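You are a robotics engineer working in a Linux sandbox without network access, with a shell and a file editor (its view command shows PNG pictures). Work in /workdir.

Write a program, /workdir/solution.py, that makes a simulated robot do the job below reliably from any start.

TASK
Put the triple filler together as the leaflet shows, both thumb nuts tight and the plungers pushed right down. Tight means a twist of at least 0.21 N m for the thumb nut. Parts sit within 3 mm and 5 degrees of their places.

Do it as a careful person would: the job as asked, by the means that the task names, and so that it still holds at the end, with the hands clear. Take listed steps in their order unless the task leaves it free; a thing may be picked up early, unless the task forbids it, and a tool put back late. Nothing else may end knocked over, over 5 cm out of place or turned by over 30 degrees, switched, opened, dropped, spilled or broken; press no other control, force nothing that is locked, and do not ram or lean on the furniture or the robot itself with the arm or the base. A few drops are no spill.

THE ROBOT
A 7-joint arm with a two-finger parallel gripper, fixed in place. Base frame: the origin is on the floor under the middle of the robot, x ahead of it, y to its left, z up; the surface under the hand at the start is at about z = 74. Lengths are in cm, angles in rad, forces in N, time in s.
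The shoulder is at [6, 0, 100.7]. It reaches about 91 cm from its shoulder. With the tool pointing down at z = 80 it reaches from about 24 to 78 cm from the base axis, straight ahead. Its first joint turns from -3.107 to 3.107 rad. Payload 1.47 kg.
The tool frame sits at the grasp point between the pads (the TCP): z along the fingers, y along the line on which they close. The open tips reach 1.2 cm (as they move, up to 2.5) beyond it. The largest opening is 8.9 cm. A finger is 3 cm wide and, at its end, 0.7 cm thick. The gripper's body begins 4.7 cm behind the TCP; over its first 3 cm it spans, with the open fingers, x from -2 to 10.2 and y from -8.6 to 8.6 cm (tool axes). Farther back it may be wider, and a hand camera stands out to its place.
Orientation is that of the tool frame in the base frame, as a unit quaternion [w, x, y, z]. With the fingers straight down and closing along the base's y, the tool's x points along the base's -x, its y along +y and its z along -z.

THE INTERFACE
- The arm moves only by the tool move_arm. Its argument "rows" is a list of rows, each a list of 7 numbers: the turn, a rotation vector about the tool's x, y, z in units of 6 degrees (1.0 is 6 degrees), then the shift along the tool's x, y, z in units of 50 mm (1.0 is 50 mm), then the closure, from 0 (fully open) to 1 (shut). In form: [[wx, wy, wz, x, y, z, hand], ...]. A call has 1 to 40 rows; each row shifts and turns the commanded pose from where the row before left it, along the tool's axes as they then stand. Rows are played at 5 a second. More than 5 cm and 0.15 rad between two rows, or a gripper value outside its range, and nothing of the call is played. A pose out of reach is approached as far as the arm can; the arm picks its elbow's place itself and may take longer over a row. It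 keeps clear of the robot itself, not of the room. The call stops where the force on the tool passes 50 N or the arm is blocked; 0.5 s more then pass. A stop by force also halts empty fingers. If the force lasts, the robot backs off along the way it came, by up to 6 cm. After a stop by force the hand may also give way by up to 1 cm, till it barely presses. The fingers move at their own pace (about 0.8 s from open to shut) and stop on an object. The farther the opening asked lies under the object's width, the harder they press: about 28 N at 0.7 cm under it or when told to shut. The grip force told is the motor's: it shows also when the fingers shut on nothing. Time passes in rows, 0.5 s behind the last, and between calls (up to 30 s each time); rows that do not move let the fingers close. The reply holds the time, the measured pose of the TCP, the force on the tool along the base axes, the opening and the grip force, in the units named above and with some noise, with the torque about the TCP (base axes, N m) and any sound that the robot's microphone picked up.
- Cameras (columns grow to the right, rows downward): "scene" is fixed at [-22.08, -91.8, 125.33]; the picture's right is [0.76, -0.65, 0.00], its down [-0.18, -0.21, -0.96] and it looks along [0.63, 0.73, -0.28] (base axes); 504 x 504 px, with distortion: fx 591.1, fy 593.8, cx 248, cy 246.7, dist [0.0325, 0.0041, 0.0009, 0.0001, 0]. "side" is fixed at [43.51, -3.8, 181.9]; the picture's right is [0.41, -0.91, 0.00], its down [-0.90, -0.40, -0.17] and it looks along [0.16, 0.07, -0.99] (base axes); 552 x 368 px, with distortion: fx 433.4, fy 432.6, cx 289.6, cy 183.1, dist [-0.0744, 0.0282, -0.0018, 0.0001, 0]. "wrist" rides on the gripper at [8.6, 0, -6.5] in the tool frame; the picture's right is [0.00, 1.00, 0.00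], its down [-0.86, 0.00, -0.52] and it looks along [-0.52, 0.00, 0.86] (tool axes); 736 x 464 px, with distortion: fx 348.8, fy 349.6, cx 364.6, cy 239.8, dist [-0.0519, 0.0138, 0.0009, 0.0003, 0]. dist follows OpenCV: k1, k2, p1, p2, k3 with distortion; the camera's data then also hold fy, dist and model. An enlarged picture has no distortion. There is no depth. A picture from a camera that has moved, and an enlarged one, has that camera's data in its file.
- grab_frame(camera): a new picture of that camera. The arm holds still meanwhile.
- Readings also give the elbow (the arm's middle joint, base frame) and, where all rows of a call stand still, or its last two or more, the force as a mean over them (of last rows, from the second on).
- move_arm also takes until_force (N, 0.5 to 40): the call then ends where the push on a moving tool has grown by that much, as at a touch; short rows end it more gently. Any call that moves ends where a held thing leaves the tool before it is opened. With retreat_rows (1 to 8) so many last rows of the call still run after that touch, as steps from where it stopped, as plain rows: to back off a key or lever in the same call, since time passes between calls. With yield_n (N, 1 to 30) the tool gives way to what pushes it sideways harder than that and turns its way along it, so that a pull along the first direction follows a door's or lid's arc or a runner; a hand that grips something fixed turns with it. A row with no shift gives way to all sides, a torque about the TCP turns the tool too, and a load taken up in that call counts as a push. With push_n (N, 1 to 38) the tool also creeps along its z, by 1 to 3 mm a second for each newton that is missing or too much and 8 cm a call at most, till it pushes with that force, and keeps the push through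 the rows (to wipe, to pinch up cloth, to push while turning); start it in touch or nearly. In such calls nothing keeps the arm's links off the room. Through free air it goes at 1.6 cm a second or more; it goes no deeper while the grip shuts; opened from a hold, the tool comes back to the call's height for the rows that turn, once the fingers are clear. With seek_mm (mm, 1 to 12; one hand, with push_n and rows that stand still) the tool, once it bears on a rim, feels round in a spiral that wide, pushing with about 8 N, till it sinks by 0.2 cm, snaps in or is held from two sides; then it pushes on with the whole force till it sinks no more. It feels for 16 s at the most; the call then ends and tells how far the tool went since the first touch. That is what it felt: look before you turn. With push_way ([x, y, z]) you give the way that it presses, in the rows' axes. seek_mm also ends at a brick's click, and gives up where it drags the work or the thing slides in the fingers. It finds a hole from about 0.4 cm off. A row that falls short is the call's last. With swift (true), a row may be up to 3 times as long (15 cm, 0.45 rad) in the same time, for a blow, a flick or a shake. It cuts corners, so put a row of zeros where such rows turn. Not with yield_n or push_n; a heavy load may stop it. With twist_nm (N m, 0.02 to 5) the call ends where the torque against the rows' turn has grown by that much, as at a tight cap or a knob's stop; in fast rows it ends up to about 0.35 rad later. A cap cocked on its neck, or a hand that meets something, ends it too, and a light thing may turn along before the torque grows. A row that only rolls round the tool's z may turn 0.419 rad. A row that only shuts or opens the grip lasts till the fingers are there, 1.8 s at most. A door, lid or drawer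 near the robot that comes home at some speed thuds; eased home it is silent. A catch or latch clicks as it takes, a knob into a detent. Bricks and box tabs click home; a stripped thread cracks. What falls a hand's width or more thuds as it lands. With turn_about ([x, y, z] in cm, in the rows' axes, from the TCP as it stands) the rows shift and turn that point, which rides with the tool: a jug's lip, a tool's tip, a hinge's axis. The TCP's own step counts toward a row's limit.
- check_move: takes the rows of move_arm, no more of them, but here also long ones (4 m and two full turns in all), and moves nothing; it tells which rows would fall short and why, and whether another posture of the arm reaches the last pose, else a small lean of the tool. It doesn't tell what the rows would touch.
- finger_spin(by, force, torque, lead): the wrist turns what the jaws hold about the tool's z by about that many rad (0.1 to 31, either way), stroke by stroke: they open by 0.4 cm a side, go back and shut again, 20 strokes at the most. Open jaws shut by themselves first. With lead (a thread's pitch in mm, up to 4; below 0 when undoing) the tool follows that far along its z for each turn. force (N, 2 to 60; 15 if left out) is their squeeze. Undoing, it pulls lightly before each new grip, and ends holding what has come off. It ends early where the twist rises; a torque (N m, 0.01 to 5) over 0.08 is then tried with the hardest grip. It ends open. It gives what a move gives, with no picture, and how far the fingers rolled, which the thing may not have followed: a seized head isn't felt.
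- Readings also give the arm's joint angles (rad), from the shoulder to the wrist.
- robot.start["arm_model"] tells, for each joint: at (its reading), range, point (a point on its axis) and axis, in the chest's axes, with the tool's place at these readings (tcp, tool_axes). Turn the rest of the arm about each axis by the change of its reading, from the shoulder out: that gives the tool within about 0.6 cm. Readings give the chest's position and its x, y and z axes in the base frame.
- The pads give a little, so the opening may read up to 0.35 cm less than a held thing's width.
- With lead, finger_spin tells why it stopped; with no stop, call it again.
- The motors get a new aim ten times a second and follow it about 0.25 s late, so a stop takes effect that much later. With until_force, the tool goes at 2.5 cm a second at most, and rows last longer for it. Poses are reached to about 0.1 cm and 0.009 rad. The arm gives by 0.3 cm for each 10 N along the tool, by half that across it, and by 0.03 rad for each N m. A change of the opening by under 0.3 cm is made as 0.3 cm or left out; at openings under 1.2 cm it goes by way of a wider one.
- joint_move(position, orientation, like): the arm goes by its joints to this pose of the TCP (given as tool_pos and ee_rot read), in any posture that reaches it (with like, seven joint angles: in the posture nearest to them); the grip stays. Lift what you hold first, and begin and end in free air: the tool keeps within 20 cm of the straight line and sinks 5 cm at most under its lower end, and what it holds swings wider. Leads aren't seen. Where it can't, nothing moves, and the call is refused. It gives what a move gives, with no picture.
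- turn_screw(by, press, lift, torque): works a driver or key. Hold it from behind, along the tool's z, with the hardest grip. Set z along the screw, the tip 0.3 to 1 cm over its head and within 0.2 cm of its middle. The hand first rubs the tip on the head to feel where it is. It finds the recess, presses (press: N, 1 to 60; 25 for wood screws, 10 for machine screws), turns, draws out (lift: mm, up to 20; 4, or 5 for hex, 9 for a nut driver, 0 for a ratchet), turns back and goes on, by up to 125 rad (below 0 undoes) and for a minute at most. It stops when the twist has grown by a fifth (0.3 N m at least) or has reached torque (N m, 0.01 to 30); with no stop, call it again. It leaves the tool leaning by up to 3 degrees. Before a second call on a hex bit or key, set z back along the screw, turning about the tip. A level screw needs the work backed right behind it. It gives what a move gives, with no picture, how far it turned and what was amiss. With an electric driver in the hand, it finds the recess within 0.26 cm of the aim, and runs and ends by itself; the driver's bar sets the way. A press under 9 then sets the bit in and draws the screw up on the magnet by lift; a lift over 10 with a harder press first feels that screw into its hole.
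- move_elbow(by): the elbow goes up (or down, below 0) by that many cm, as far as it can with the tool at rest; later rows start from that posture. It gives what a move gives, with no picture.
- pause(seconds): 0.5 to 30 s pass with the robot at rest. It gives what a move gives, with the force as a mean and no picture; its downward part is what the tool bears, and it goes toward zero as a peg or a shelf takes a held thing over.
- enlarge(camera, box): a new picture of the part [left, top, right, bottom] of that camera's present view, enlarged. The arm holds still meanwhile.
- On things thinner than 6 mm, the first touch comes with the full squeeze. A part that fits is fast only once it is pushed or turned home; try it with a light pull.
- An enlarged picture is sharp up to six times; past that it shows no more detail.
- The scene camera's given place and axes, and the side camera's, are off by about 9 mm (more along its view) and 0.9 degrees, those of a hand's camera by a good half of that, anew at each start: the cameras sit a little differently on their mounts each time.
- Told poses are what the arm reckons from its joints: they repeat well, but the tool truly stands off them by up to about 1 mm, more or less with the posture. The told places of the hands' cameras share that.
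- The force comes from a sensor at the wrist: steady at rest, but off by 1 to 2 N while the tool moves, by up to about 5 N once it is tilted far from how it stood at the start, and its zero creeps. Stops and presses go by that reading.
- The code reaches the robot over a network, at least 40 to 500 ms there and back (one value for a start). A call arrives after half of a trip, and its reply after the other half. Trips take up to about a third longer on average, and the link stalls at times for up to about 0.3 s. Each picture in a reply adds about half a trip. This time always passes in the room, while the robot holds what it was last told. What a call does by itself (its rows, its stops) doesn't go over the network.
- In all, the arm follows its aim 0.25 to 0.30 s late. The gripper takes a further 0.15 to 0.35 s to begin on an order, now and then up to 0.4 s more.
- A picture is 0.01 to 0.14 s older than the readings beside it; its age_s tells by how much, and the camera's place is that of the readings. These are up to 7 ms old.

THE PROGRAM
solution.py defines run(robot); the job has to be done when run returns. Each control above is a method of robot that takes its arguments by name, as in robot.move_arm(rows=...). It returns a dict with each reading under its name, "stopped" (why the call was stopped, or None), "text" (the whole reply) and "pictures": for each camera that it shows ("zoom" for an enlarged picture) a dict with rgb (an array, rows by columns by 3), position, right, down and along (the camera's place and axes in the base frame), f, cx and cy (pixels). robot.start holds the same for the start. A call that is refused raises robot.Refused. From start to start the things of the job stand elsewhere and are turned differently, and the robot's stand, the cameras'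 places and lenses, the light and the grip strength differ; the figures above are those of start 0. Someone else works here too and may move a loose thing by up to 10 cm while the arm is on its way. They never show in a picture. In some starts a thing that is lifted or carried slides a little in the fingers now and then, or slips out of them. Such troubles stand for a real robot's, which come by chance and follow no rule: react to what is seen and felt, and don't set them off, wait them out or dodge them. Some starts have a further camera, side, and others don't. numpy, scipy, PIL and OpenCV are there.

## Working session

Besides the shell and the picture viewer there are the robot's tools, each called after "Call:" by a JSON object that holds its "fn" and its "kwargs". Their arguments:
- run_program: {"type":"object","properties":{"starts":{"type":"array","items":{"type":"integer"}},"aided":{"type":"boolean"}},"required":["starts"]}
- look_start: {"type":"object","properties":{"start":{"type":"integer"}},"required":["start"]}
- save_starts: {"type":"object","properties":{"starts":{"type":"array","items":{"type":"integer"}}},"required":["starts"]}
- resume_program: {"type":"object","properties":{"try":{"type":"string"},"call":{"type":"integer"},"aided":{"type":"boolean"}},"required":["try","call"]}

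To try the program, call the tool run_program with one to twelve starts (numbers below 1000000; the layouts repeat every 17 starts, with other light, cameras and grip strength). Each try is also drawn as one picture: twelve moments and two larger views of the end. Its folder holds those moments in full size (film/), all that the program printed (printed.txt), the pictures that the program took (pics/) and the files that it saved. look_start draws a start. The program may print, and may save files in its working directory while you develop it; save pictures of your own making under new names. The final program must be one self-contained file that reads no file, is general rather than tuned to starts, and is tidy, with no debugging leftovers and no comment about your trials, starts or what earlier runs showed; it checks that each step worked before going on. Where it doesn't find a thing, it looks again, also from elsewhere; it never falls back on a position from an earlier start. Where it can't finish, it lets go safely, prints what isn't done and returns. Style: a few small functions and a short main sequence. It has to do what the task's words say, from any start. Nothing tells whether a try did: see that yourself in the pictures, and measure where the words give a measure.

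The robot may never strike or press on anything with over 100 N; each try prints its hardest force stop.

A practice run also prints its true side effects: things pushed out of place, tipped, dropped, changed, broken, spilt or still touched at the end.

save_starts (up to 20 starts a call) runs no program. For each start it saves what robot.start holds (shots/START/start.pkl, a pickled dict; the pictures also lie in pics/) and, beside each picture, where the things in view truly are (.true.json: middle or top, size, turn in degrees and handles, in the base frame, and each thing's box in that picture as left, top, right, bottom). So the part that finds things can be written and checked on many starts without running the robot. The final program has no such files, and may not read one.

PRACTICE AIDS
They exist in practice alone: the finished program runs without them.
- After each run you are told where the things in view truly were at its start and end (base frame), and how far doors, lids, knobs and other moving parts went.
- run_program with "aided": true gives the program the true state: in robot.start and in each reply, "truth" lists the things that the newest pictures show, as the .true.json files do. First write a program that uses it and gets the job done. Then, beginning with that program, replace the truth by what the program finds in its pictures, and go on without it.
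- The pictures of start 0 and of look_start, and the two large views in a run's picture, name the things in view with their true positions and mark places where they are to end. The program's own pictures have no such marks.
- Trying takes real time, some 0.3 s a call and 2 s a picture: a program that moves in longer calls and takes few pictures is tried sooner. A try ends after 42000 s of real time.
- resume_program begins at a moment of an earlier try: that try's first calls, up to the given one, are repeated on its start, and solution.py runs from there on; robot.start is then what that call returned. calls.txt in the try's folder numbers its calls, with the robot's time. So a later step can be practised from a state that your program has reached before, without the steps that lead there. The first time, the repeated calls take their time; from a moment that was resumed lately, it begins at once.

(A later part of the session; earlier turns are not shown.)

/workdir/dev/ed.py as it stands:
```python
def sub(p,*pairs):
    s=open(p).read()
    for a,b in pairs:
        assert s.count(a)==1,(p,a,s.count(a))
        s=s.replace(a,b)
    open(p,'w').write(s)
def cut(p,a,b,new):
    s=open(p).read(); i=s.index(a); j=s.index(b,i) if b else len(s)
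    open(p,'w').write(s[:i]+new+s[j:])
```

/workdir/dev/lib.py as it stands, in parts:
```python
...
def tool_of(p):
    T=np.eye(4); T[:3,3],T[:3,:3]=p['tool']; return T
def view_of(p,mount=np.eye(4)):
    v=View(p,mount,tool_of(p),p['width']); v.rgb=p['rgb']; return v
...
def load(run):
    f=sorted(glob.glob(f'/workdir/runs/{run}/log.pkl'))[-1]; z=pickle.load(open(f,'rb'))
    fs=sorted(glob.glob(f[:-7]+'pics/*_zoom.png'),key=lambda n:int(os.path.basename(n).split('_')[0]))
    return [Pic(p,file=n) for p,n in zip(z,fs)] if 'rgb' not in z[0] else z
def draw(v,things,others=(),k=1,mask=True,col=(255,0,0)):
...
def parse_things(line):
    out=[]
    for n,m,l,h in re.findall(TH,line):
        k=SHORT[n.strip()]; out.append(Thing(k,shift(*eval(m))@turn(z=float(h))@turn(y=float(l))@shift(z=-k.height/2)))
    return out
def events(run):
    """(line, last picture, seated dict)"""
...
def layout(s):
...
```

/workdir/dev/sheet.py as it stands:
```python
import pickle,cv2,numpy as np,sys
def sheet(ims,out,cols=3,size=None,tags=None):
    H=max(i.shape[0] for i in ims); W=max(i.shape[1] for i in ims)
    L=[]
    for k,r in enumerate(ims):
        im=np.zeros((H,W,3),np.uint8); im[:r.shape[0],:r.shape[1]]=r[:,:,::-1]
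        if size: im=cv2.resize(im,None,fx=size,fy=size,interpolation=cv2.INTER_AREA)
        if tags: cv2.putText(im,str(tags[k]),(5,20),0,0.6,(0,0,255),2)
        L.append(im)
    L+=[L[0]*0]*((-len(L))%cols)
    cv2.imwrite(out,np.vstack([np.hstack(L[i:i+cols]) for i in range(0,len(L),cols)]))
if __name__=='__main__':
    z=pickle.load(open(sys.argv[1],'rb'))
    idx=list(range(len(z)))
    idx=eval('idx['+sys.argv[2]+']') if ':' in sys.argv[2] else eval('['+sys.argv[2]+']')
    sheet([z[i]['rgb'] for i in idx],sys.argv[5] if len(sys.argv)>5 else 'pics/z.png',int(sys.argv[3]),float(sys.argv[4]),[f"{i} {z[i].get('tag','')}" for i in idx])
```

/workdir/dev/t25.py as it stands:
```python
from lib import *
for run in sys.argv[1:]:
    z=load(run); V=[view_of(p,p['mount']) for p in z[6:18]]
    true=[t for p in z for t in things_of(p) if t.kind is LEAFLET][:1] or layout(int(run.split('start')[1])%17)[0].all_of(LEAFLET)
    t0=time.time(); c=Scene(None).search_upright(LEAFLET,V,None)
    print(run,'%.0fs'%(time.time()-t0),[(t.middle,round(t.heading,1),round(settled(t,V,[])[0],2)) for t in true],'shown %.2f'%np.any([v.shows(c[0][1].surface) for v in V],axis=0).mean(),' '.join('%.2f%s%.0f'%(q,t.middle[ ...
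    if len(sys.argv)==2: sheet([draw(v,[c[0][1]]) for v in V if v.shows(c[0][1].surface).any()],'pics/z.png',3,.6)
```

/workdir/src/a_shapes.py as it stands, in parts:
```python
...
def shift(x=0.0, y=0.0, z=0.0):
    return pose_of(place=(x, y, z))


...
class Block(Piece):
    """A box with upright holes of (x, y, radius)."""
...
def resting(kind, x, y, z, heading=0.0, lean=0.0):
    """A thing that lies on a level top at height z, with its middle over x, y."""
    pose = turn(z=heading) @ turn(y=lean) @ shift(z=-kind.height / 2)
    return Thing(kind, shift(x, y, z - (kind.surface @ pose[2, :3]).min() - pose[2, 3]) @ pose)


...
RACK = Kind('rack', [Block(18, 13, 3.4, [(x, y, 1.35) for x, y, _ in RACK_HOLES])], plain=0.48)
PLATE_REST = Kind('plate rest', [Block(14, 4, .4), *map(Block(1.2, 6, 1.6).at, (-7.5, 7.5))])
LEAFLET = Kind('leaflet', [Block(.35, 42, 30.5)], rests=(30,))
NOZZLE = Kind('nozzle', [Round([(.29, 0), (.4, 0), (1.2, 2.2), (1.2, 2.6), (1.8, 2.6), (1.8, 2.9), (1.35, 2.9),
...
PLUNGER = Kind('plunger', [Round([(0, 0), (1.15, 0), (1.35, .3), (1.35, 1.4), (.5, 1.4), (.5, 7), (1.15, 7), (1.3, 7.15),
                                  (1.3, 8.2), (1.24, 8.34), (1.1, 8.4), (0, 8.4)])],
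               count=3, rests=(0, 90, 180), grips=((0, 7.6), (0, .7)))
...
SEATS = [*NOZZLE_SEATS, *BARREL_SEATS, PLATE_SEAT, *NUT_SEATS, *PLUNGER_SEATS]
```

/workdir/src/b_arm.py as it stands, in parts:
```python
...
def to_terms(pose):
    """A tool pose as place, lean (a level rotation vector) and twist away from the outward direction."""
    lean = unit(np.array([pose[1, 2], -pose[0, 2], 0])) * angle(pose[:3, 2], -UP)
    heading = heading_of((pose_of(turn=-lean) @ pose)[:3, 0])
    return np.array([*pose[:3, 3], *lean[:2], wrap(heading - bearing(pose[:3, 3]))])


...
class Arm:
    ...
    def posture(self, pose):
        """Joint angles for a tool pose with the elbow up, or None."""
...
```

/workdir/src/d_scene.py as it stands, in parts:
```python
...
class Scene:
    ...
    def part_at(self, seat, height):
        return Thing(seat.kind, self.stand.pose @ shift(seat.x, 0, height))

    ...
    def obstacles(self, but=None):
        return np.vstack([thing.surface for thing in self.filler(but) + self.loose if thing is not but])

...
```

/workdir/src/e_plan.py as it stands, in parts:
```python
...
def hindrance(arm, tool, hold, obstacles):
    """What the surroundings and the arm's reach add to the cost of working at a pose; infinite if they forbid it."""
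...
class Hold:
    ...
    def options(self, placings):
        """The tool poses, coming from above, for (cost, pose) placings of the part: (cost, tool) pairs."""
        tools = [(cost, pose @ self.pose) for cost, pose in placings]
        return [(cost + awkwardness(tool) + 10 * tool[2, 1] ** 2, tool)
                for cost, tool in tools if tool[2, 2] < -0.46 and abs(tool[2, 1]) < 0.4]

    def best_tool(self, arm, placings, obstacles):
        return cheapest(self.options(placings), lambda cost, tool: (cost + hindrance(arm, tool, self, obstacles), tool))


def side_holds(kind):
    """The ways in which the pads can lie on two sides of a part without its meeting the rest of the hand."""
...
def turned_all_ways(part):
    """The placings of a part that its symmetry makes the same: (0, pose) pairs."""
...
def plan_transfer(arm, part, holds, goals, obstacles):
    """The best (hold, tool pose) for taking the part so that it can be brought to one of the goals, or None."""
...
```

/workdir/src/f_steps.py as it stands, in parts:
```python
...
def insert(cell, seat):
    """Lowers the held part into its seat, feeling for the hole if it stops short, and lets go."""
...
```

View /workdir/pics/z.png

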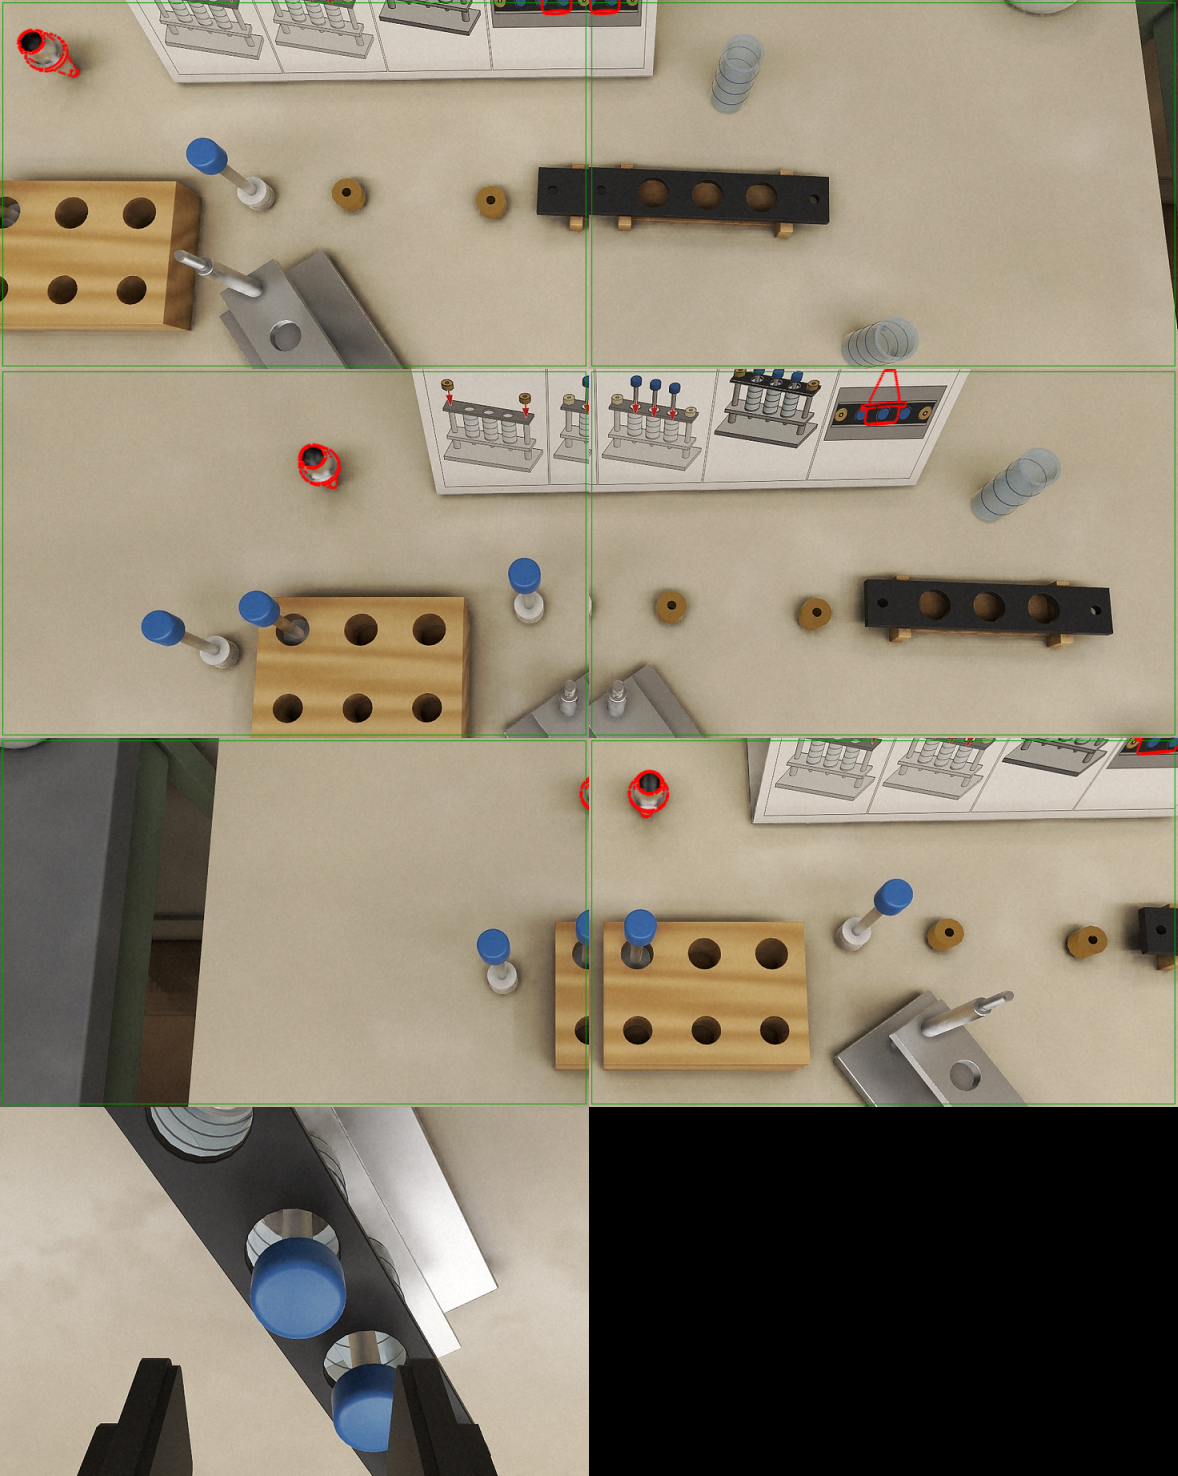

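```bash
cd /workdir/dev && export OMP_NUM_THREADS=1 OPENBLAS_NUM_THREADS=1 && python3 t25.py 021_start14 019_start11 021_start13 021_start15 021_start16 021_start25; cat > t29.py <<'E'
from lib import *
sc,arm=layout(16); print(arm.model['range'].T)
z=load('021_start16'); print(z[94]['read']['joint angles'], arm.posture(tool_of(z[94])))
sc.loose=[t for t in sc.loose if t.kind in (RACK,)]
for s in SEATS[:-1]: sc.seated[s]=s.home
part=resting(PLUNGER,47.23,16.14,74,156.4,90); seat=SEATS[-1]
goals=turned_all_ways(sc.part_at(seat,seat.let_go))
t=time.time();h,tool=plan_transfer(arm,part,list(side_holds(PLUNGER)),goals,sc.obstacles()); print(time.time()-t)
c,g=h.best_tool(arm,goals,sc.obstacles()); print(to_terms(tool),to_terms(g),c)
for dz in (0,3,6,9): print(arm.posture(shift(z=dz)@g))
for c,g in sorted(h.options(goals),key=lambda p:p[0]): print(round(c,2),to_terms(g),hindrance(arm,g,h,sc.obstacles()),arm.posture(shift(z=7)@g))
E
python3 t29.py
```

```text
021_start14 1s [(array([92.53, -9.54, 87.21]), np.float64(1.0), np.float64(0.82))] shown 0.33 0.77[92.7  1.2]1 0.75[92.8 -9.6]1 0.34[ 78.3 -44.3]-2
019_start11 1s [(array([92.33,  5.24, 87.21]), np.float64(-1.0), np.float64(0.92))] shown 0.38 0.73[92.3  5.1]-2 0.39[ 79.6 -33.9]-7 0.34[77.2 -2.9]1
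021_start13 1s [(array([92.63, -8.46, 87.21]), np.float64(-1.0), np.float64(0.72))] shown 0.30 1.07[93.2 -8.6]-1 0.85[93.5  2. ]-1 0.65[ 92.8 -19.5]-0
021_start15 1s [(array([93.03, -4.34, 87.21]), np.float64(1.0), np.float64(0.89))] shown 0.33 0.82[93.3 -4.4]-0 0.79[93.4  6.3]1 0.43[95.7 -4.9]-10
021_start16 1s [(array([91.93,  1.04, 87.21]), np.float64(-1.0), np.float64(0.68))] shown 0.33 0.74[92.2  1.1]0 0.24[82.5 17.6]-1 0.23[ 83.2 -28.3]4
021_start25 1s [(array([ 92.33, -10.6 ,  87.21]), np.float64(0.0), np.float64(0.67))] shown 0.34 0.70[ 92.3 -10.5]-1 0.55[92.4  0.1]1 0.34[ 82.2 -45.4]6
[[-3.05 -2.02 -3.05 -0.05 -3.05 -1.66 -3.05]
 [ 3.05  2.06  3.05  3.16  3.05  3.11  3.05]]
[0.674, 0.874, 0.394, 2.361, 1.365, -1.349, -0.014] [ 0.9   0.33 -0.04  2.56 -1.7   0.98  2.85]
11.028440237045288
[ 43.13  17.93  76.95 -24.02 -54.98 -49.38] [52.43  1.22 89.78  2.09 29.93 -5.5 ] 4.603461299409892
[0.   0.48 0.   1.58 0.04 1.6  0.07]
[0.   0.46 0.   1.53 0.04 1.68 0.07]
[0.   0.44 0.   1.47 0.04 1.76 0.07]
[0.   0.43 0.   1.39 0.04 1.84 0.08]
0.74 [52.43  1.22 89.78  2.09 29.93 -5.5 ] 3.866666666666667 [0.   0.44 0.   1.44 0.04 1.78 0.07]
0.74 [52.4   1.63 89.78 -5.72 29.45  8.98] inf [ 0.07  0.43 -0.    1.45 -0.06  1.78 -0.12]
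0.76 [ 52.34   0.81  89.78   9.77  28.37 -20.  ] 3.866666666666667 [-0.06  0.41  0.    1.49  0.14  1.75  0.26]
0.77 [ 52.27   2.03  89.78 -13.15  26.96  23.49] inf [ 0.14  0.4  -0.    1.5  -0.16  1.74 -0.31]
0.82 [ 52.16   0.43  89.78  16.78  24.87 -34.54] inf [-0.12  0.36  0.01  1.57  0.23  1.68  0.45]
0.84 [ 52.04   2.38  89.78 -19.68  22.64  38.04] 3.866666666666667 [ 0.2   0.34 -0.01  1.6  -0.25  1.66 -0.49]
0.9 [ 51.88   0.12  89.78  22.64  19.68 -49.15] inf [-0.18  0.28  0.01  1.69  0.32  1.59  0.62]
0.93 [ 51.72   2.66  89.78 -24.87  16.78  52.68] 3.866666666666667 [ 0.25  0.26 -0.01  1.72 -0.34  1.57 -0.67]
1.02 [ 51.53  -0.11  89.78  26.96  13.15 -63.86] inf [-0.22  0.19  0.01  1.82  0.4   1.48  0.8 ]
1.05 [ 51.35   2.84  89.78 -28.37   9.77  67.41] 3.866666666666667 [ 0.29  0.17 -0.01  1.85 -0.42  1.45 -0.84]
1.17 [ 51.13  -0.25  89.78  29.45   5.72 -78.69] inf [-0.25  0.09  0.01  1.97  0.48  1.35  0.97]
1.22 [ 50.94   2.93  89.78 -29.93   2.09  82.27] 3.866666666666667 [ 0.31  0.06 -0.01  2.   -0.5   1.32 -1.01]
1.37 [ 50.72  -0.27  89.78  29.93  -2.09 -93.65] 3.866666666666667 [-0.26 -0.02  0.01  2.11  0.55  1.21  1.15]
1.43 [ 50.52   2.9   89.78 -29.45  -5.72  97.27] 3.866666666666667 [ 0.31 -0.04 -0.01  2.14 -0.57  1.17 -1.19]
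1.66 [  50.31   -0.19   89.78   28.37   -9.77 -108.76] 3.866666666666667 [-0.24 -0.13  0.01  2.25  0.61  1.05  1.35]
1.74 [ 50.13   2.77  89.78 -26.96 -13.15 112.41] inf [ 0.29 -0.15 -0.    2.28 -0.62  1.01 -1.4 ]
2.09 [  49.93   -0.     89.78   24.87  -16.78 -124.  ] 3.866666666666667 [-0.2  -0.23  0.    2.38  0.64  0.88  1.58]
2.23 [ 49.78   2.54  89.78 -22.64 -19.68 127.68] inf [ 0.24 -0.25 -0.    2.41 -0.64  0.84 -1.64]
2.81 [  49.62    0.28   89.78   19.68  -22.64 -139.36] inf [-0.13 -0.32 -0.    2.5   0.62  0.7   1.87]
3.05 [ 49.5    2.22  89.78 -16.78 -24.87 143.07] 3.866666666666667 [ 0.17 -0.34  0.    2.52 -0.6   0.65 -1.95]
4.09 [  49.39    0.63   89.78   13.15  -26.96 -154.83] inf [-0.05 -0.39 -0.    2.59  0.5   0.52  2.25]
4.52 [ 49.31   1.85  89.78  -9.77 -28.37 158.56] 3.866666666666667 [ 0.09 -0.4   0.    2.61 -0.45  0.49 -2.36]
6.38 [  49.25    1.02   89.78    5.72  -29.45 -170.35] inf [ 0.01 -0.42 -0.    2.65  0.23  0.4   2.77]
7.16 [ 49.23   1.44  89.78  -2.09 -29.93 174.09] inf [ 0.04 -0.42 -0.    2.66 -0.15  0.39 -2.9 ]
```

```bash
cd /workdir && export OMP_NUM_THREADS=1 OPENBLAS_NUM_THREADS=1 && python3 - <<'E'
import sys; sys.path.insert(0,'dev')
from ed import *
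sub('src/a_shapes.py',("[Block(.35, 42, 30.5)], rests=(30,))","[Block(.35, width, 30.5) for width in (42, 20.6, .1)], rests=(30,))    # with its columns"))
E
cd dev; python3 t25.py $(cd ../runs; ls -d 021* 019* 014_start{2,8,9,10,12} 013_start{4,5,6,7} 012*) | sed -e 's/np.float64//g' -e 's/array//'; n=$(grep -n 'would not go in' ../runs/021_start28/log.txt | head -1 | cut -d: -f1); sed -n "$((n-50)),$((n+6))p" ../runs/021_start28/log.txt | grep -v 'pause' | cut -c1-200
```

```text
012_start0 2s [(([92.13,  1.04, 87.21]), (-1.0), (0.77))] shown 0.37 1.03[92.6  1. ]-1 0.82[92.4 -9.1]-1 0.63[ 92.2 -20.1]-1
012_start1 2s [(([89.03,  9.07, 87.21]), (-2.0), (0.72))] shown 0.44 0.90[89.5  9.1]-2 0.76[89.8 19.5]-2 0.64[89.1 -1.4]-2
013_start4 2s [(([90.73,  3.29, 87.21]), (3.0), (0.75))] shown 0.37 1.04[91.3  3.3]3 0.80[91.9 -7.1]3 0.56[90.  24.4]3
013_start5 2s [(([91.73, -1.94, 87.21]), (1.0), (0.74))] shown 0.34 0.70[91.8 -1.9]1 0.48[ 92.3 -22.9]1 0.46[91.4  8.6]3
013_start6 1s [(([92.03, -1.91, 87.21]), (3.0), (0.57))] shown 0.38 0.89[92.3 -1.9]3 0.68[91.7  8.4]3 0.45[ 93. -23.]2
013_start7 1s [(([92.23,  0.66, 87.21]), (1.0), (0.68))] shown 0.36 0.80[92.6  0.6]1 0.63[92.8 -9.8]1 0.50[92.4 21.5]1
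014_start10 1s [(([91.83, -4.4 , 87.21]), (0.0), (0.78))] shown 0.34 1.05[92.5 -4.3]-0 0.78[92.5  6. ]-0 0.51[ 92.3 -25.3]-0
014_start12 2s [(([91.93, -4.06, 87.21]), (-1.0), (0.71))] shown 0.34 0.77[92.3 -4.1]-1 0.60[92.5  6.2]-1 0.33[77.3 -9.3]-0
014_start2 2s [(([92.53,  2.86, 87.21]), (1.0), (0.7))] shown 0.33 1.04[93.  3.]1 0.76[93.2 -7.7]1 0.31[ 81.  -19.8]-7
014_start8 2s [(([ 92.33, -10.6 ,  87.21]), (0.0), (0.78))] shown 0.35 0.86[ 92.7 -21.4]-0 0.83[92.8 -0.4]-0 0.77[ 92.3 -10.6]-0
014_start9 1s [(([ 91.43, -14.57,  87.21]), (2.0), (0.75))] shown 0.37 0.87[ 91.9 -14.7]2 0.71[ 92.2 -25.2]2 0.56[ 92.6 -35.6]2
019_start11 2s [(([92.33,  5.24, 87.21]), (-1.0), (0.78))] shown 0.37 0.80[92.5  5.1]-1 0.45[92.1 -5.5]-2 0.35[77.2 -2.8]0
021_start13 1s [(([92.63, -8.46, 87.21]), (-1.0), (0.7))] shown 0.30 0.99[93.2 -8.6]-1 0.88[93.5  1.5]-1 0.78[ 92.9 -19. ]-1
021_start14 1s [(([92.53, -9.54, 87.21]), (1.0), (0.76))] shown 0.33 0.91[92.9 -9.6]1 0.81[92.7  0.7]1 0.80[ 93.2 -20.2]1
021_start15 1s [(([93.03, -4.34, 87.21]), (1.0), (0.79))] shown 0.33 1.05[93.5 -4.3]1 0.77[93.4  6. ]1 0.63[ 93.7 -25.3]1
021_start16 2s [(([91.93,  1.04, 87.21]), (-1.0), (0.63))] shown 0.33 1.03[92.4  1. ]-1 0.84[92.3 -9.7]-1 0.65[ 92.2 -20.2]-1
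021_start17 1s [(([92.13,  1.04, 87.21]), (-1.0), (0.72))] shown 0.33 0.96[92.5  1.1]-1 0.72[92.4 -9.6]-1 0.60[92.8 22.2]-1
021_start18 2s [(([89.03,  9.07, 87.21]), (-2.0), (0.68))] shown 0.43 0.83[89.9 19.4]-2 0.78[89.5  9.1]-2 0.75[89.1 -1.3]-2
021_start20 1s [(([92.62, -1.4 , 87.21]), (0.0), (0.72))] shown 0.33 1.00[93.1 -1.5]0 0.40[92.7  8.9]2 0.36[77.1  5.9]-2
021_start22 1s [(([91.73, -1.94, 87.21]), (1.0), (0.53))] shown 0.34 1.04[92. -2.]2 0.78[91.7  8.3]1 0.57[ 92.6 -23.1]2
021_start25 1s [(([ 92.33, -10.6 ,  87.21]), (0.0), (0.61))] shown 0.34 0.86[ 92.6 -10.7]-0 0.75[ 92.5 -21.4]-0 0.67[92.6 -0.3]-0
021_start28 1s [(([92.33,  5.24, 87.21]), (-1.0), (0.74))] shown 0.33 1.03[92.6  5.1]-1 0.76[92.4 -5.5]-1 0.35[77.3  3.6]-0
# >>> pick  lunger[69.9, 20.92, 78.8] l0.0 h0.0 hold(c0.0 l0) [69.9, 20.9, 83.7, -0.0, -0.0, 4.5]
310 move_arm {'rows': 1} t1153.3 p[63.4, -9.79, 93.6] F[1.2, -0.8, 0.2] T[0.08, 0.18, -0.02] w4.24 g0.0 mean force: [1.14, -0.54, -0.12]
311 move_arm {'rows': 15} t1157.1 p[69.91, 20.81, 95.05] F[0.8, -0.8, 0.0] T[0.07, 0.13, -0.03] w4.24 g0.2 
312 move_arm {'rows': 3, 'until_force': 6.0} t1161.0 p[69.94, 20.96, 87.21] F[1.0, -0.7, 0.3] T[0.08, 0.15, 0.0] w4.24 g0.0 
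314 enlarge {'camera': 'wrist', 'box': [285.42, 138.02, 466.37, 354.48]} pic70
# look_again  lunger[69.9, 20.92, 78.8] l0.0 h0.0 -> lunger[70.0, 20.94, 78.8] l0.0 h0.0 fits 0.95 0.97 0.94 1.00
315 move_arm {'rows': 1} t1163.7 p[70.05, 20.99, 87.24] F[0.9, -0.4, 0.0] T[0.04, 0.15, -0.02] w4.24 g0.0 
316 move_arm {'rows': 9, 'until_force': 6.0} t1166.2 p[70.03, 20.93, 83.71] F[1.3, -0.6, 0.2] T[0.07, 0.19, -0.01] w4.24 g0.0 
317 move_arm {'rows': 1} t1168.3 p[70.02, 20.93, 83.72] F[1.4, -0.9, 0.0] T[0.11, 0.2, -0.01] w2.6 g28.0 mean force: [1.3, -0.71, 0.07]
319 enlarge {'camera': 'wrist', 'box': [283.75, 168.71, 470.19, 417.98]} pic71
# >>> insert  seat(lunger -5)
320 move_arm {'rows': 35, 'until_force': 6.0} t1188.7 p[63.38, -5.0, 96.84] F[1.2, -0.2, -0.8] T[0.01, 0.19, -0.02] w2.6 g27.6 
322 enlarge {'camera': 'wrist', 'box': [0, 0, 736, 464]} pic72
# find_stand    -> 0.98 stand[63.43, -0.05, 81.05] l0.0 h89.8 fits 0.98
324 enlarge {'camera': 'wrist', 'box': [268.98, 159.23, 486.42, 433.31]} pic73
# as_held lunger[63.37, -5.01, 91.91] l0.3 h176.3 [63.4, -5.0, 96.8, 0.1, -0.2, 5.2]  -> 1.18 lunger[63.33, -5.03, 91.91] l1.0 h-5.1 fits 0.96 1.18 0.85 0.73 0.71
325 move_arm {'rows': 1, 'until_force': 6.0} t1193.2 p[63.36, -4.99, 96.88] F[1.2, -0.6, -0.4] T[0.08, 0.19, -0.01] w2.6 g27.8 
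326 move_arm {'rows': 17, 'until_force': 5} t1195.1 p[63.45, -5.03, 95.55] F[1.4, -0.8, 0.2] T[0.09, 0.2, -0.02] w2.6 g28.1 stopped in row 6: the force on the tool changed by as much as was asked; the
327 move_arm {'rows': 8, 'push_n': 8} t1197.5 p[63.44, -5.04, 95.55] F[0.0, -0.3, 6.5] T[0.1, 0.21, -0.02] w2.6 g28.1 mean force: [-0.24, -0.2, 6.34]
328 move_arm {'rows': 8, 'push_n': 8, 'seek_mm': 2.5} t1214.5 p[63.64, -5.3, 95.45] F[0.8, 1.7, 7.1] T[0.17, 0.16, 0.01] w2.6 g27.7 mean force: [0.22, -0.25, 7.37] | the tool went since the first touc
329 move_arm {'rows': 3} t1215.9 p[63.56, -5.43, 96.23] F[1.0, -0.9, -0.5] T[0.1, 0.16, -0.01] w2.6 g28.0 
330 move_arm {'rows': 1, 'until_force': 6.0} t1217.0 p[63.31, -5.01, 96.86] F[1.4, -0.9, -0.7] T[0.11, 0.22, -0.01] w2.6 g27.7 
332 enlarge {'camera': 'wrist', 'box': [0, 0, 736, 464]} pic74
# find_stand    -> 0.92 stand[63.43, -0.06, 81.05] l0.0 h89.9 fits 0.92
334 enlarge {'camera': 'wrist', 'box': [269.84, 161.66, 487.52, 433.27]} pic75
# as_held lunger[63.34, -5.05, 91.92] l0.1 h-107.1 [63.3, -5.0, 96.8, 0.1, -1.3, 5.0]  -> 1.21 lunger[63.69, -5.04, 91.98] l6.2 h179.0 fits 1.18 0.84 0.84 1.21 1.08
335 move_arm {'rows': 1, 'until_force': 6.0} t1221.6 p[63.6, -5.09, 96.78] F[1.7, -0.8, 0.3] T[0.1, 0.23, -0.02] w2.6 g28.3 
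336 move_arm {'rows': 17, 'until_force': 5} t1223.5 p[63.63, -5.06, 95.48] F[1.2, -0.9, 0.4] T[0.1, 0.19, -0.03] w2.6 g28.0 stopped in row 6: the force on the tool changed by as much as was asked; the
337 move_arm {'rows': 8, 'push_n': 12} t1225.9 p[63.65, -5.07, 95.47] F[-0.7, -0.2, 11.0] T[0.08, 0.31, -0.03] w2.6 g27.8 mean force: [-0.95, -0.27, 9.75]
338 move_arm {'rows': 8, 'push_n': 12, 'seek_mm': 3.5} t1242.9 p[63.67, -5.09, 95.31] F[0.6, -0.6, 6.6] T[0.04, 0.19, -0.03] w2.6 g28.4 mean force: [0.3, -0.14, 7.51] | the tool went since the first t
339 move_arm {'rows': 3} t1244.2 p[63.56, -5.11, 96.19] F[1.2, -0.5, -0.5] T[0.05, 0.19, -0.01] w2.6 g27.8 
340 move_arm {'rows': 1, 'until_force': 6.0} t1245.3 p[63.6, -4.96, 96.76] F[1.2, -0.9, -1.0] T[0.12, 0.19, -0.04] w2.6 g28.2 
342 enlarge {'camera': 'wrist', 'box': [0, 0, 736, 464]} pic76
# find_stand    -> 0.91 stand[63.43, -0.07, 81.05] l0.0 h89.9 fits 0.91
344 enlarge {'camera': 'wrist', 'box': [268.98, 148.33, 486.77, 432.28]} pic77
# as_held lunger[63.42, -5.0, 91.9] l0.3 h-0.3 [63.6, -5.0, 96.8, 0.2, 5.3, 4.9]  -> 1.18 lunger[63.78, -5.05, 92.02] l7.6 h179.1 fits 1.10 0.93 1.09 1.08 0.90
345 move_arm {'rows': 2, 'until_force': 6.0} t1250.1 p[63.94, -5.05, 96.76] F[1.9, -0.9, 0.0] T[0.1, 0.25, -0.04] w2.6 g28.2 
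346 move_arm {'rows': 1} t1251.0 p[63.86, -4.98, 96.69] F[1.1, -0.8, -0.5] T[0.09, 0.16, -0.04] w2.6 g27.9 
347 move_arm {'rows': 17, 'until_force': 5} t1252.9 p[63.88, -5.0, 95.36] F[1.1, -1.0, 0.5] T[0.11, 0.22, -0.05] w2.6 g27.5 stopped in row 6: the force on the tool changed by as much as was asked; the
348 move_arm {'rows': 8, 'push_n': 16} t1255.3 p[63.96, -4.99, 95.34] F[-2.0, -0.1, 14.6] T[0.08, 0.33, -0.05] w2.6 g27.7 mean force: [-2.07, -0.23, 13.34]
349 move_arm {'rows': 8, 'push_n': 16, 'seek_mm': 4.5} t1272.2 p[64.44, -4.71, 95.23] F[0.0, -1.1, 7.3] T[0.16, 0.18, -0.04] w2.6 g27.9 mean force: [0.27, -1.06, 7.78] | the tool went since the first 
350 move_arm {'rows': 3} t1273.6 p[64.4, -4.73, 96.15] F[1.3, -0.8, -0.5] T[0.1, 0.19, -0.05] w2.56 g28.1 
# !!! insert the plunger would not go in 
351 move_arm {'rows': 11, 'until_force': 12} t1276.7 p[64.33, -4.7, 102.09] F[1.3, -0.5, -0.5] T[0.05, 0.18, -0.03] w2.56 g28.0 
# >>> set_down  
352 move_arm {'rows': 30, 'until_force': 6.0} t1293.1 p[59.45, -24.14, 84.0] F[1.3, -0.8, -0.5] T[0.09, 0.19, -0.02] w2.56 g28.1 
353 move_arm {'rows': 1} t1294.1 p[59.44, -24.14, 84.17] F[1.1, -1.0, -0.5] T[0.12, 0.17, -0.03] w2.56 g27.8 
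354 move_arm {'rows': 6, 'until_force': 3} t1296.0 p[59.47, -24.15, 82.87] F[0.9, -0.8, 0.3] T[0.1, 0.18, -0.02] w2.56 g27.7 stopped in row 6: the force on the tool changed by as much as was asked; th
355 move_arm {'rows': 1} t1297.3 p[59.47, -24.15, 82.87] F[1.1, -1.0, 0.1] T[0.12, 0.17, -0.03] w4.12 g0.1 mean force: [1.0, -0.92, 0.19]
```

```bash
cd /workdir && export OMP_NUM_THREADS=1 OPENBLAS_NUM_THREADS=1 && python3 - <<'E'
import sys; sys.path.insert(0,'dev')
from ed import *
sub('src/a_shapes.py',("[Block(.35, width, 30.5) for width in (42, 20.6, .1)], rests=(30,))    # with its columns","[Block(.35, 42, 30.5)], rests=(30,))"))
E
cd dev; python3 - <<'E'
from lib import *
z=load('021_start28'); ims=[]
for line,z,pic,seated in events('021_start28'):
    if 'as_held' in line and pic in (73,75,77):
        p=z[pic]; print([t for t in p['truth'] if t['centre'][2]>85 or 'barrel' in t['name']]); v=view_of(p,p['mount']); a,b=parse_things(line)
        ims+=[draw(v,[a]),draw(v,[b])]
sheet(ims,'/workdir/pics/z.png',3,.8)
E
```

```text
[{'name': 'filler barrel', 'centre': [63.5, 4.9, 82.9], 'size': [3.6, 3.6, 6.0], 'yaw': -175.0, 'tilt': 0, 'foot_top_z': [79.9, 85.9]}, {'name': 'filler barrel', 'centre': [63.6, 0.0, 82.9], 'size': [3.6, 3.6, 6.0], 'yaw': -90.0, 'tilt': 0, 'foot_top_z': [79.9, 85.9]}, {'name': 'filler barrel', 'centre': [63.6, -5.1, 82.9], 'size': [3.6, 3.6, 6.0], 'yaw': 80.0, 'tilt': 0, 'foot_top_z': [79.9, 85.9]}, {'name': 'filler plunger', 'centre': [63.4, -5.0, 91.9], 'size': [2.7, 2.7, 8.4], 'yaw': -114.0, 'tilt': 0, 'foot_top_z': [87.7, 96.1]}, {'name': 'clamp plate', 'centre': [63.4, 0.0, 86.2], 'size': [22.4, 4.4, 0.6], 'yaw': -90.0, 'tilt': 0, 'foot_top_z': [85.8, 86.5]}, {'name': 'thumb nut', 'centre': [63.5, 9.8, 87.2], 'size': [2.8, 2.8, 1.5], 'yaw':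 172.0, 'tilt': 0, 'foot_top_z': [86.4, 87.9]}, {'name': 'thumb nut', 'centre': [63.5, -9.8, 87.3], 'size': [2.8, 2.8, 1.5], 'yaw': -129.0, 'tilt': 0, 'foot_top_z': [86.5, 88.0]}, {'name': 'leaflet', 'centre': [94.4, 5.2, 87.3], 'size': [42.0, 19.3, 26.5], 'yaw': -91.0, 'tilt': 0, 'foot_top_z': [74.0, 100.5]}]
[{'name': 'filler barrel', 'centre': [63.5, 4.9, 82.9], 'size': [3.6, 3.6, 6.0], 'yaw': -175.0, 'tilt': 0, 'foot_top_z': [79.9, 85.9]}, {'name': 'filler barrel', 'centre': [63.6, 0.0, 82.9], 'size': [3.6, 3.6, 6.0], 'yaw': -90.0, 'tilt': 0, 'foot_top_z': [79.9, 85.9]}, {'name': 'filler barrel', 'centre': [63.6, -5.1, 82.9], 'size': [3.6, 3.6, 6.0], 'yaw': 80.0, 'tilt': 0, 'foot_top_z': [79.9, 85.9]}, {'name': 'filler plunger', 'centre': [63.8, -5.0, 92.0], 'size': [2.7, 2.7, 8.4], 'yaw': -114.0, 'tilt': 8, 'foot_top_z': [87.6, 96.4]}, {'name': 'clamp plate', 'centre': [63.4, 0.0, 86.2], 'size': [22.4, 4.4, 0.6], 'yaw': -90.0, 'tilt': 0, 'foot_top_z': [85.8, 86.5]}, {'name': 'thumb nut', 'centre': [63.5, 9.8, 87.2], 'size': [2.8, 2.8, 1.5], 'yaw': 172.0, 'tilt': 0, 'foot_top_z': [86.4, 87.9]}, {'name': 'thumb nut', 'centre': [63.5, -9.8, 87.3], 'size': [2.8, 2.8, 1.5], 'yaw': -129.0, 'tilt': 0, 'foot_top_z': [86.5, 88.0]}, {'name': 'leaflet', 'centre': [94.4, 5.2, 87.3], 'size': [42.0, 19.3, 26.5], 'yaw': -91.0, 'tilt': 0, 'foot_top_z': [74.0, 100.5]}]
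[{'name': 'filler barrel', 'centre': [63.5, 4.9, 82.9], 'size': [3.6, 3.6, 6.0], 'yaw': -175.0, 'tilt': 0, 'foot_top_z': [79.9, 85.9]}, {'name': 'filler barrel', 'centre': [63.6, 0.0, 82.9], 'size': [3.6, 3.6, 6.0], 'yaw': -90.0, 'tilt': 0, 'foot_top_z': [79.9, 85.9]}, {'name': 'filler barrel', 'centre': [63.6, -5.1, 82.9], 'size': [3.6, 3.6, 6.0], 'yaw': 80.0, 'tilt': 0, 'foot_top_z': [79.9, 85.9]}, {'name': 'filler plunger', 'centre': [64.0, -5.0, 92.1], 'size': [2.7, 2.7, 8.4], 'yaw': -113.0, 'tilt': 9, 'foot_top_z': [87.6, 96.5]}, {'name': 'clamp plate', 'centre': [63.4, 0.0, 86.2], 'size': [22.4, 4.4, 0.6], 'yaw': -90.0, 'tilt': 0, 'foot_top_z': [85.8, 86.5]}, {'name': 'thumb nut', 'centre': [63.5, 9.8, 87.2], 'size': [2.8, 2.8, 1.5], 'yaw': 172.0, 'tilt': 0, 'foot_top_z': [86.4, 87.9]}, {'name': 'thumb nut', 'centre': [63.5, -9.8, 87.3], 'size': [2.8, 2.8, 1.5], 'yaw': -129.0, 'tilt': 0, 'foot_top_z': [86.5, 88.0]}, {'name': 'leaflet', 'centre': [94.4, 5.2, 87.3], 'size': [42.0, 19.3, 26.5], 'yaw': -91.0, 'tilt': 0, 'foot_top_z': [74.0, 100.5]}]
```

View /workdir/pics/z.png

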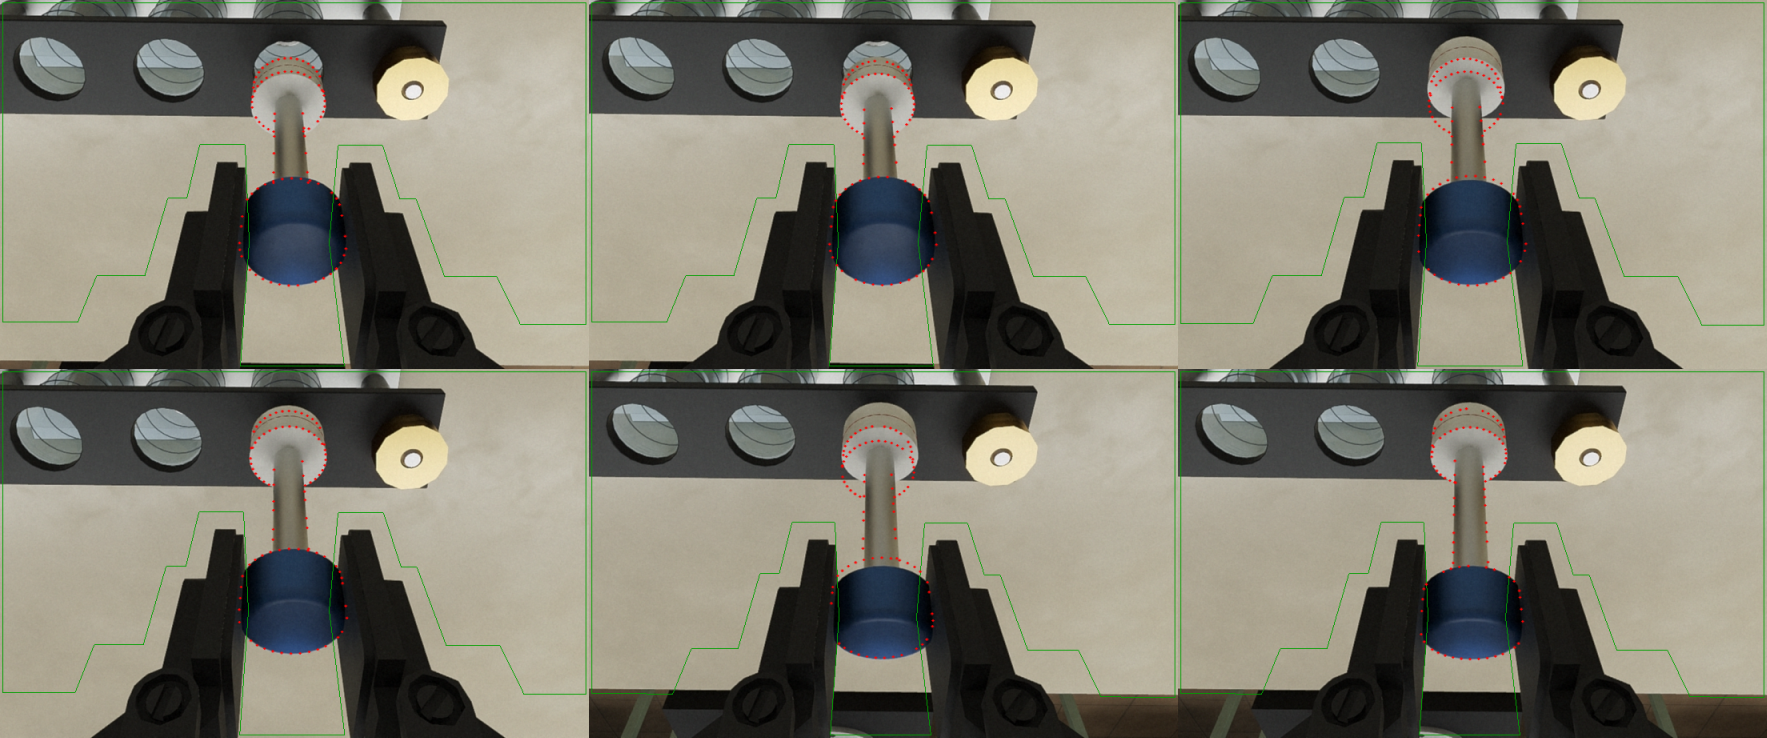

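```bash
cd /workdir && cat > dev/t30.py <<'E'
import re,glob,sys
for f in sorted(sum((glob.glob(f'/workdir/runs/{p}/log.txt') for p in sys.argv[1:]),[])):
    out=[];cur=None
    for l in open(f):
        if '>>> insert' in l: cur=[l.split('seat(')[1][:6].strip()[-3:]]; out.append(cur)
        elif '>>> ' in l: cur=None
        if cur is None: continue
        m=re.search(r" p\[(\S+), (\S+), (\S+)\]",l)
        if "'until_force': 5}" in l: cur.append(('T%.1f'%float(m[3])) if 'stopped' in l else '.')
        elif 'seek_mm' in l: cur.append('S%.1f'%float(m[3]))
        elif 'push_n' in l: cur.append('P%.1f'%float(m[3]))
    print(f.split('/')[-2],' '.join(''.join(c) for c in out if c[1:]!=['.'] and len(c)>1))
E
python3 dev/t30.py '021*' '014*' '013*' '012*' '019*'
```

```text
012_start0 relT84.9 nutT90.2 nutT90.4 gerT95.4T90.2 gerT95.5T95.5S90.2
012_start1 
013_start2 nutT90.1 nutT91.0T90.0 gerT91.0 gerT93.1 gerT94.4T94.4T94.4
013_start4 ateT88.4 nutT90.0 nutT90.1 gerT90.2 gerT95.3. gerT90.1
013_start5 ateT87.3 nutT91.0T90.2 nutT90.9T90.9S90.0 gerT95.3.
013_start6 ateT87.4 nutT90.6T90.2 nutT90.5 gerT95.2T95.3S90.1 gerT90.2
013_start7 relT85.0 ateT90.4T90.4S88.2 nutT90.1 nutT90.9. gerT95.4T94.4T94.4
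014_start10 relT84.9 ateT89.5S87.4 nutT90.8S90.0 nutT90.0 gerT90.2 gerT95.4S90.2 gerT94.7S90.1
014_start11 
014_start12 relT84.9 nutT90.2 nutT90.2 gerT90.1
014_start2 nutT90.0 nutT91.2S90.2 gerT95.3S90.0
014_start8 ateT90.3S88.2 nutT90.8S90.0 nutT90.0 gerT90.2
014_start9 nutT90.1 nutT90.1 gerT95.3S90.1 gerT90.2
019_start11 nutT91.1P91.1S90.2
021_start13 ateT90.5P88.3 nutT90.6 nutT90.1 gerT90.2 gerT90.1
021_start14 ateT90.1P88.0 nutT90.9P90.9S90.0 nutT90.3 gerT90.2 gerT94.5P92.3
021_start15 ateT88.2 nutT91.0P91.0S90.1 nutT91.0P91.0S90.1 gerT90.2 gerT90.2
021_start16 relT85.0 nutT90.2 nutT91.2P91.1S90.3 gerT94.6P94.6S90.2
021_start17 ateT87.3 nutT90.2 nutT90.3 gerT95.3P95.2S89.9
021_start18 relT84.9 ateT89.4P87.3 nutT90.1 nutT90.1 gerT95.6P95.5S95.5T90.1 gerT95.3P93.4
021_start20 relT85.9P84.9 ateT89.3P88.6S88.1T89.5P87.3 nutT90.3 nutT90.1 gerT90.2 gerT95.3P94.5S90.1 gerT95.2P94.5S90.0
021_start22 relT85.3 nutT90.3 nutT90.1 gerT90.2 gerT95.2P95.2S90.0 gerT95.5P94.0
021_start25 relT84.9 relT85.6 nutT90.0 nutT90.1
021_start28 nutT91.0P91.0S90.0 nutT90.3 gerT95.5P95.5S95.5T95.5P95.5S95.3T95.4P95.3S95.2 gerT94.5P94.5S90.1 gerT94.6P92.3
```

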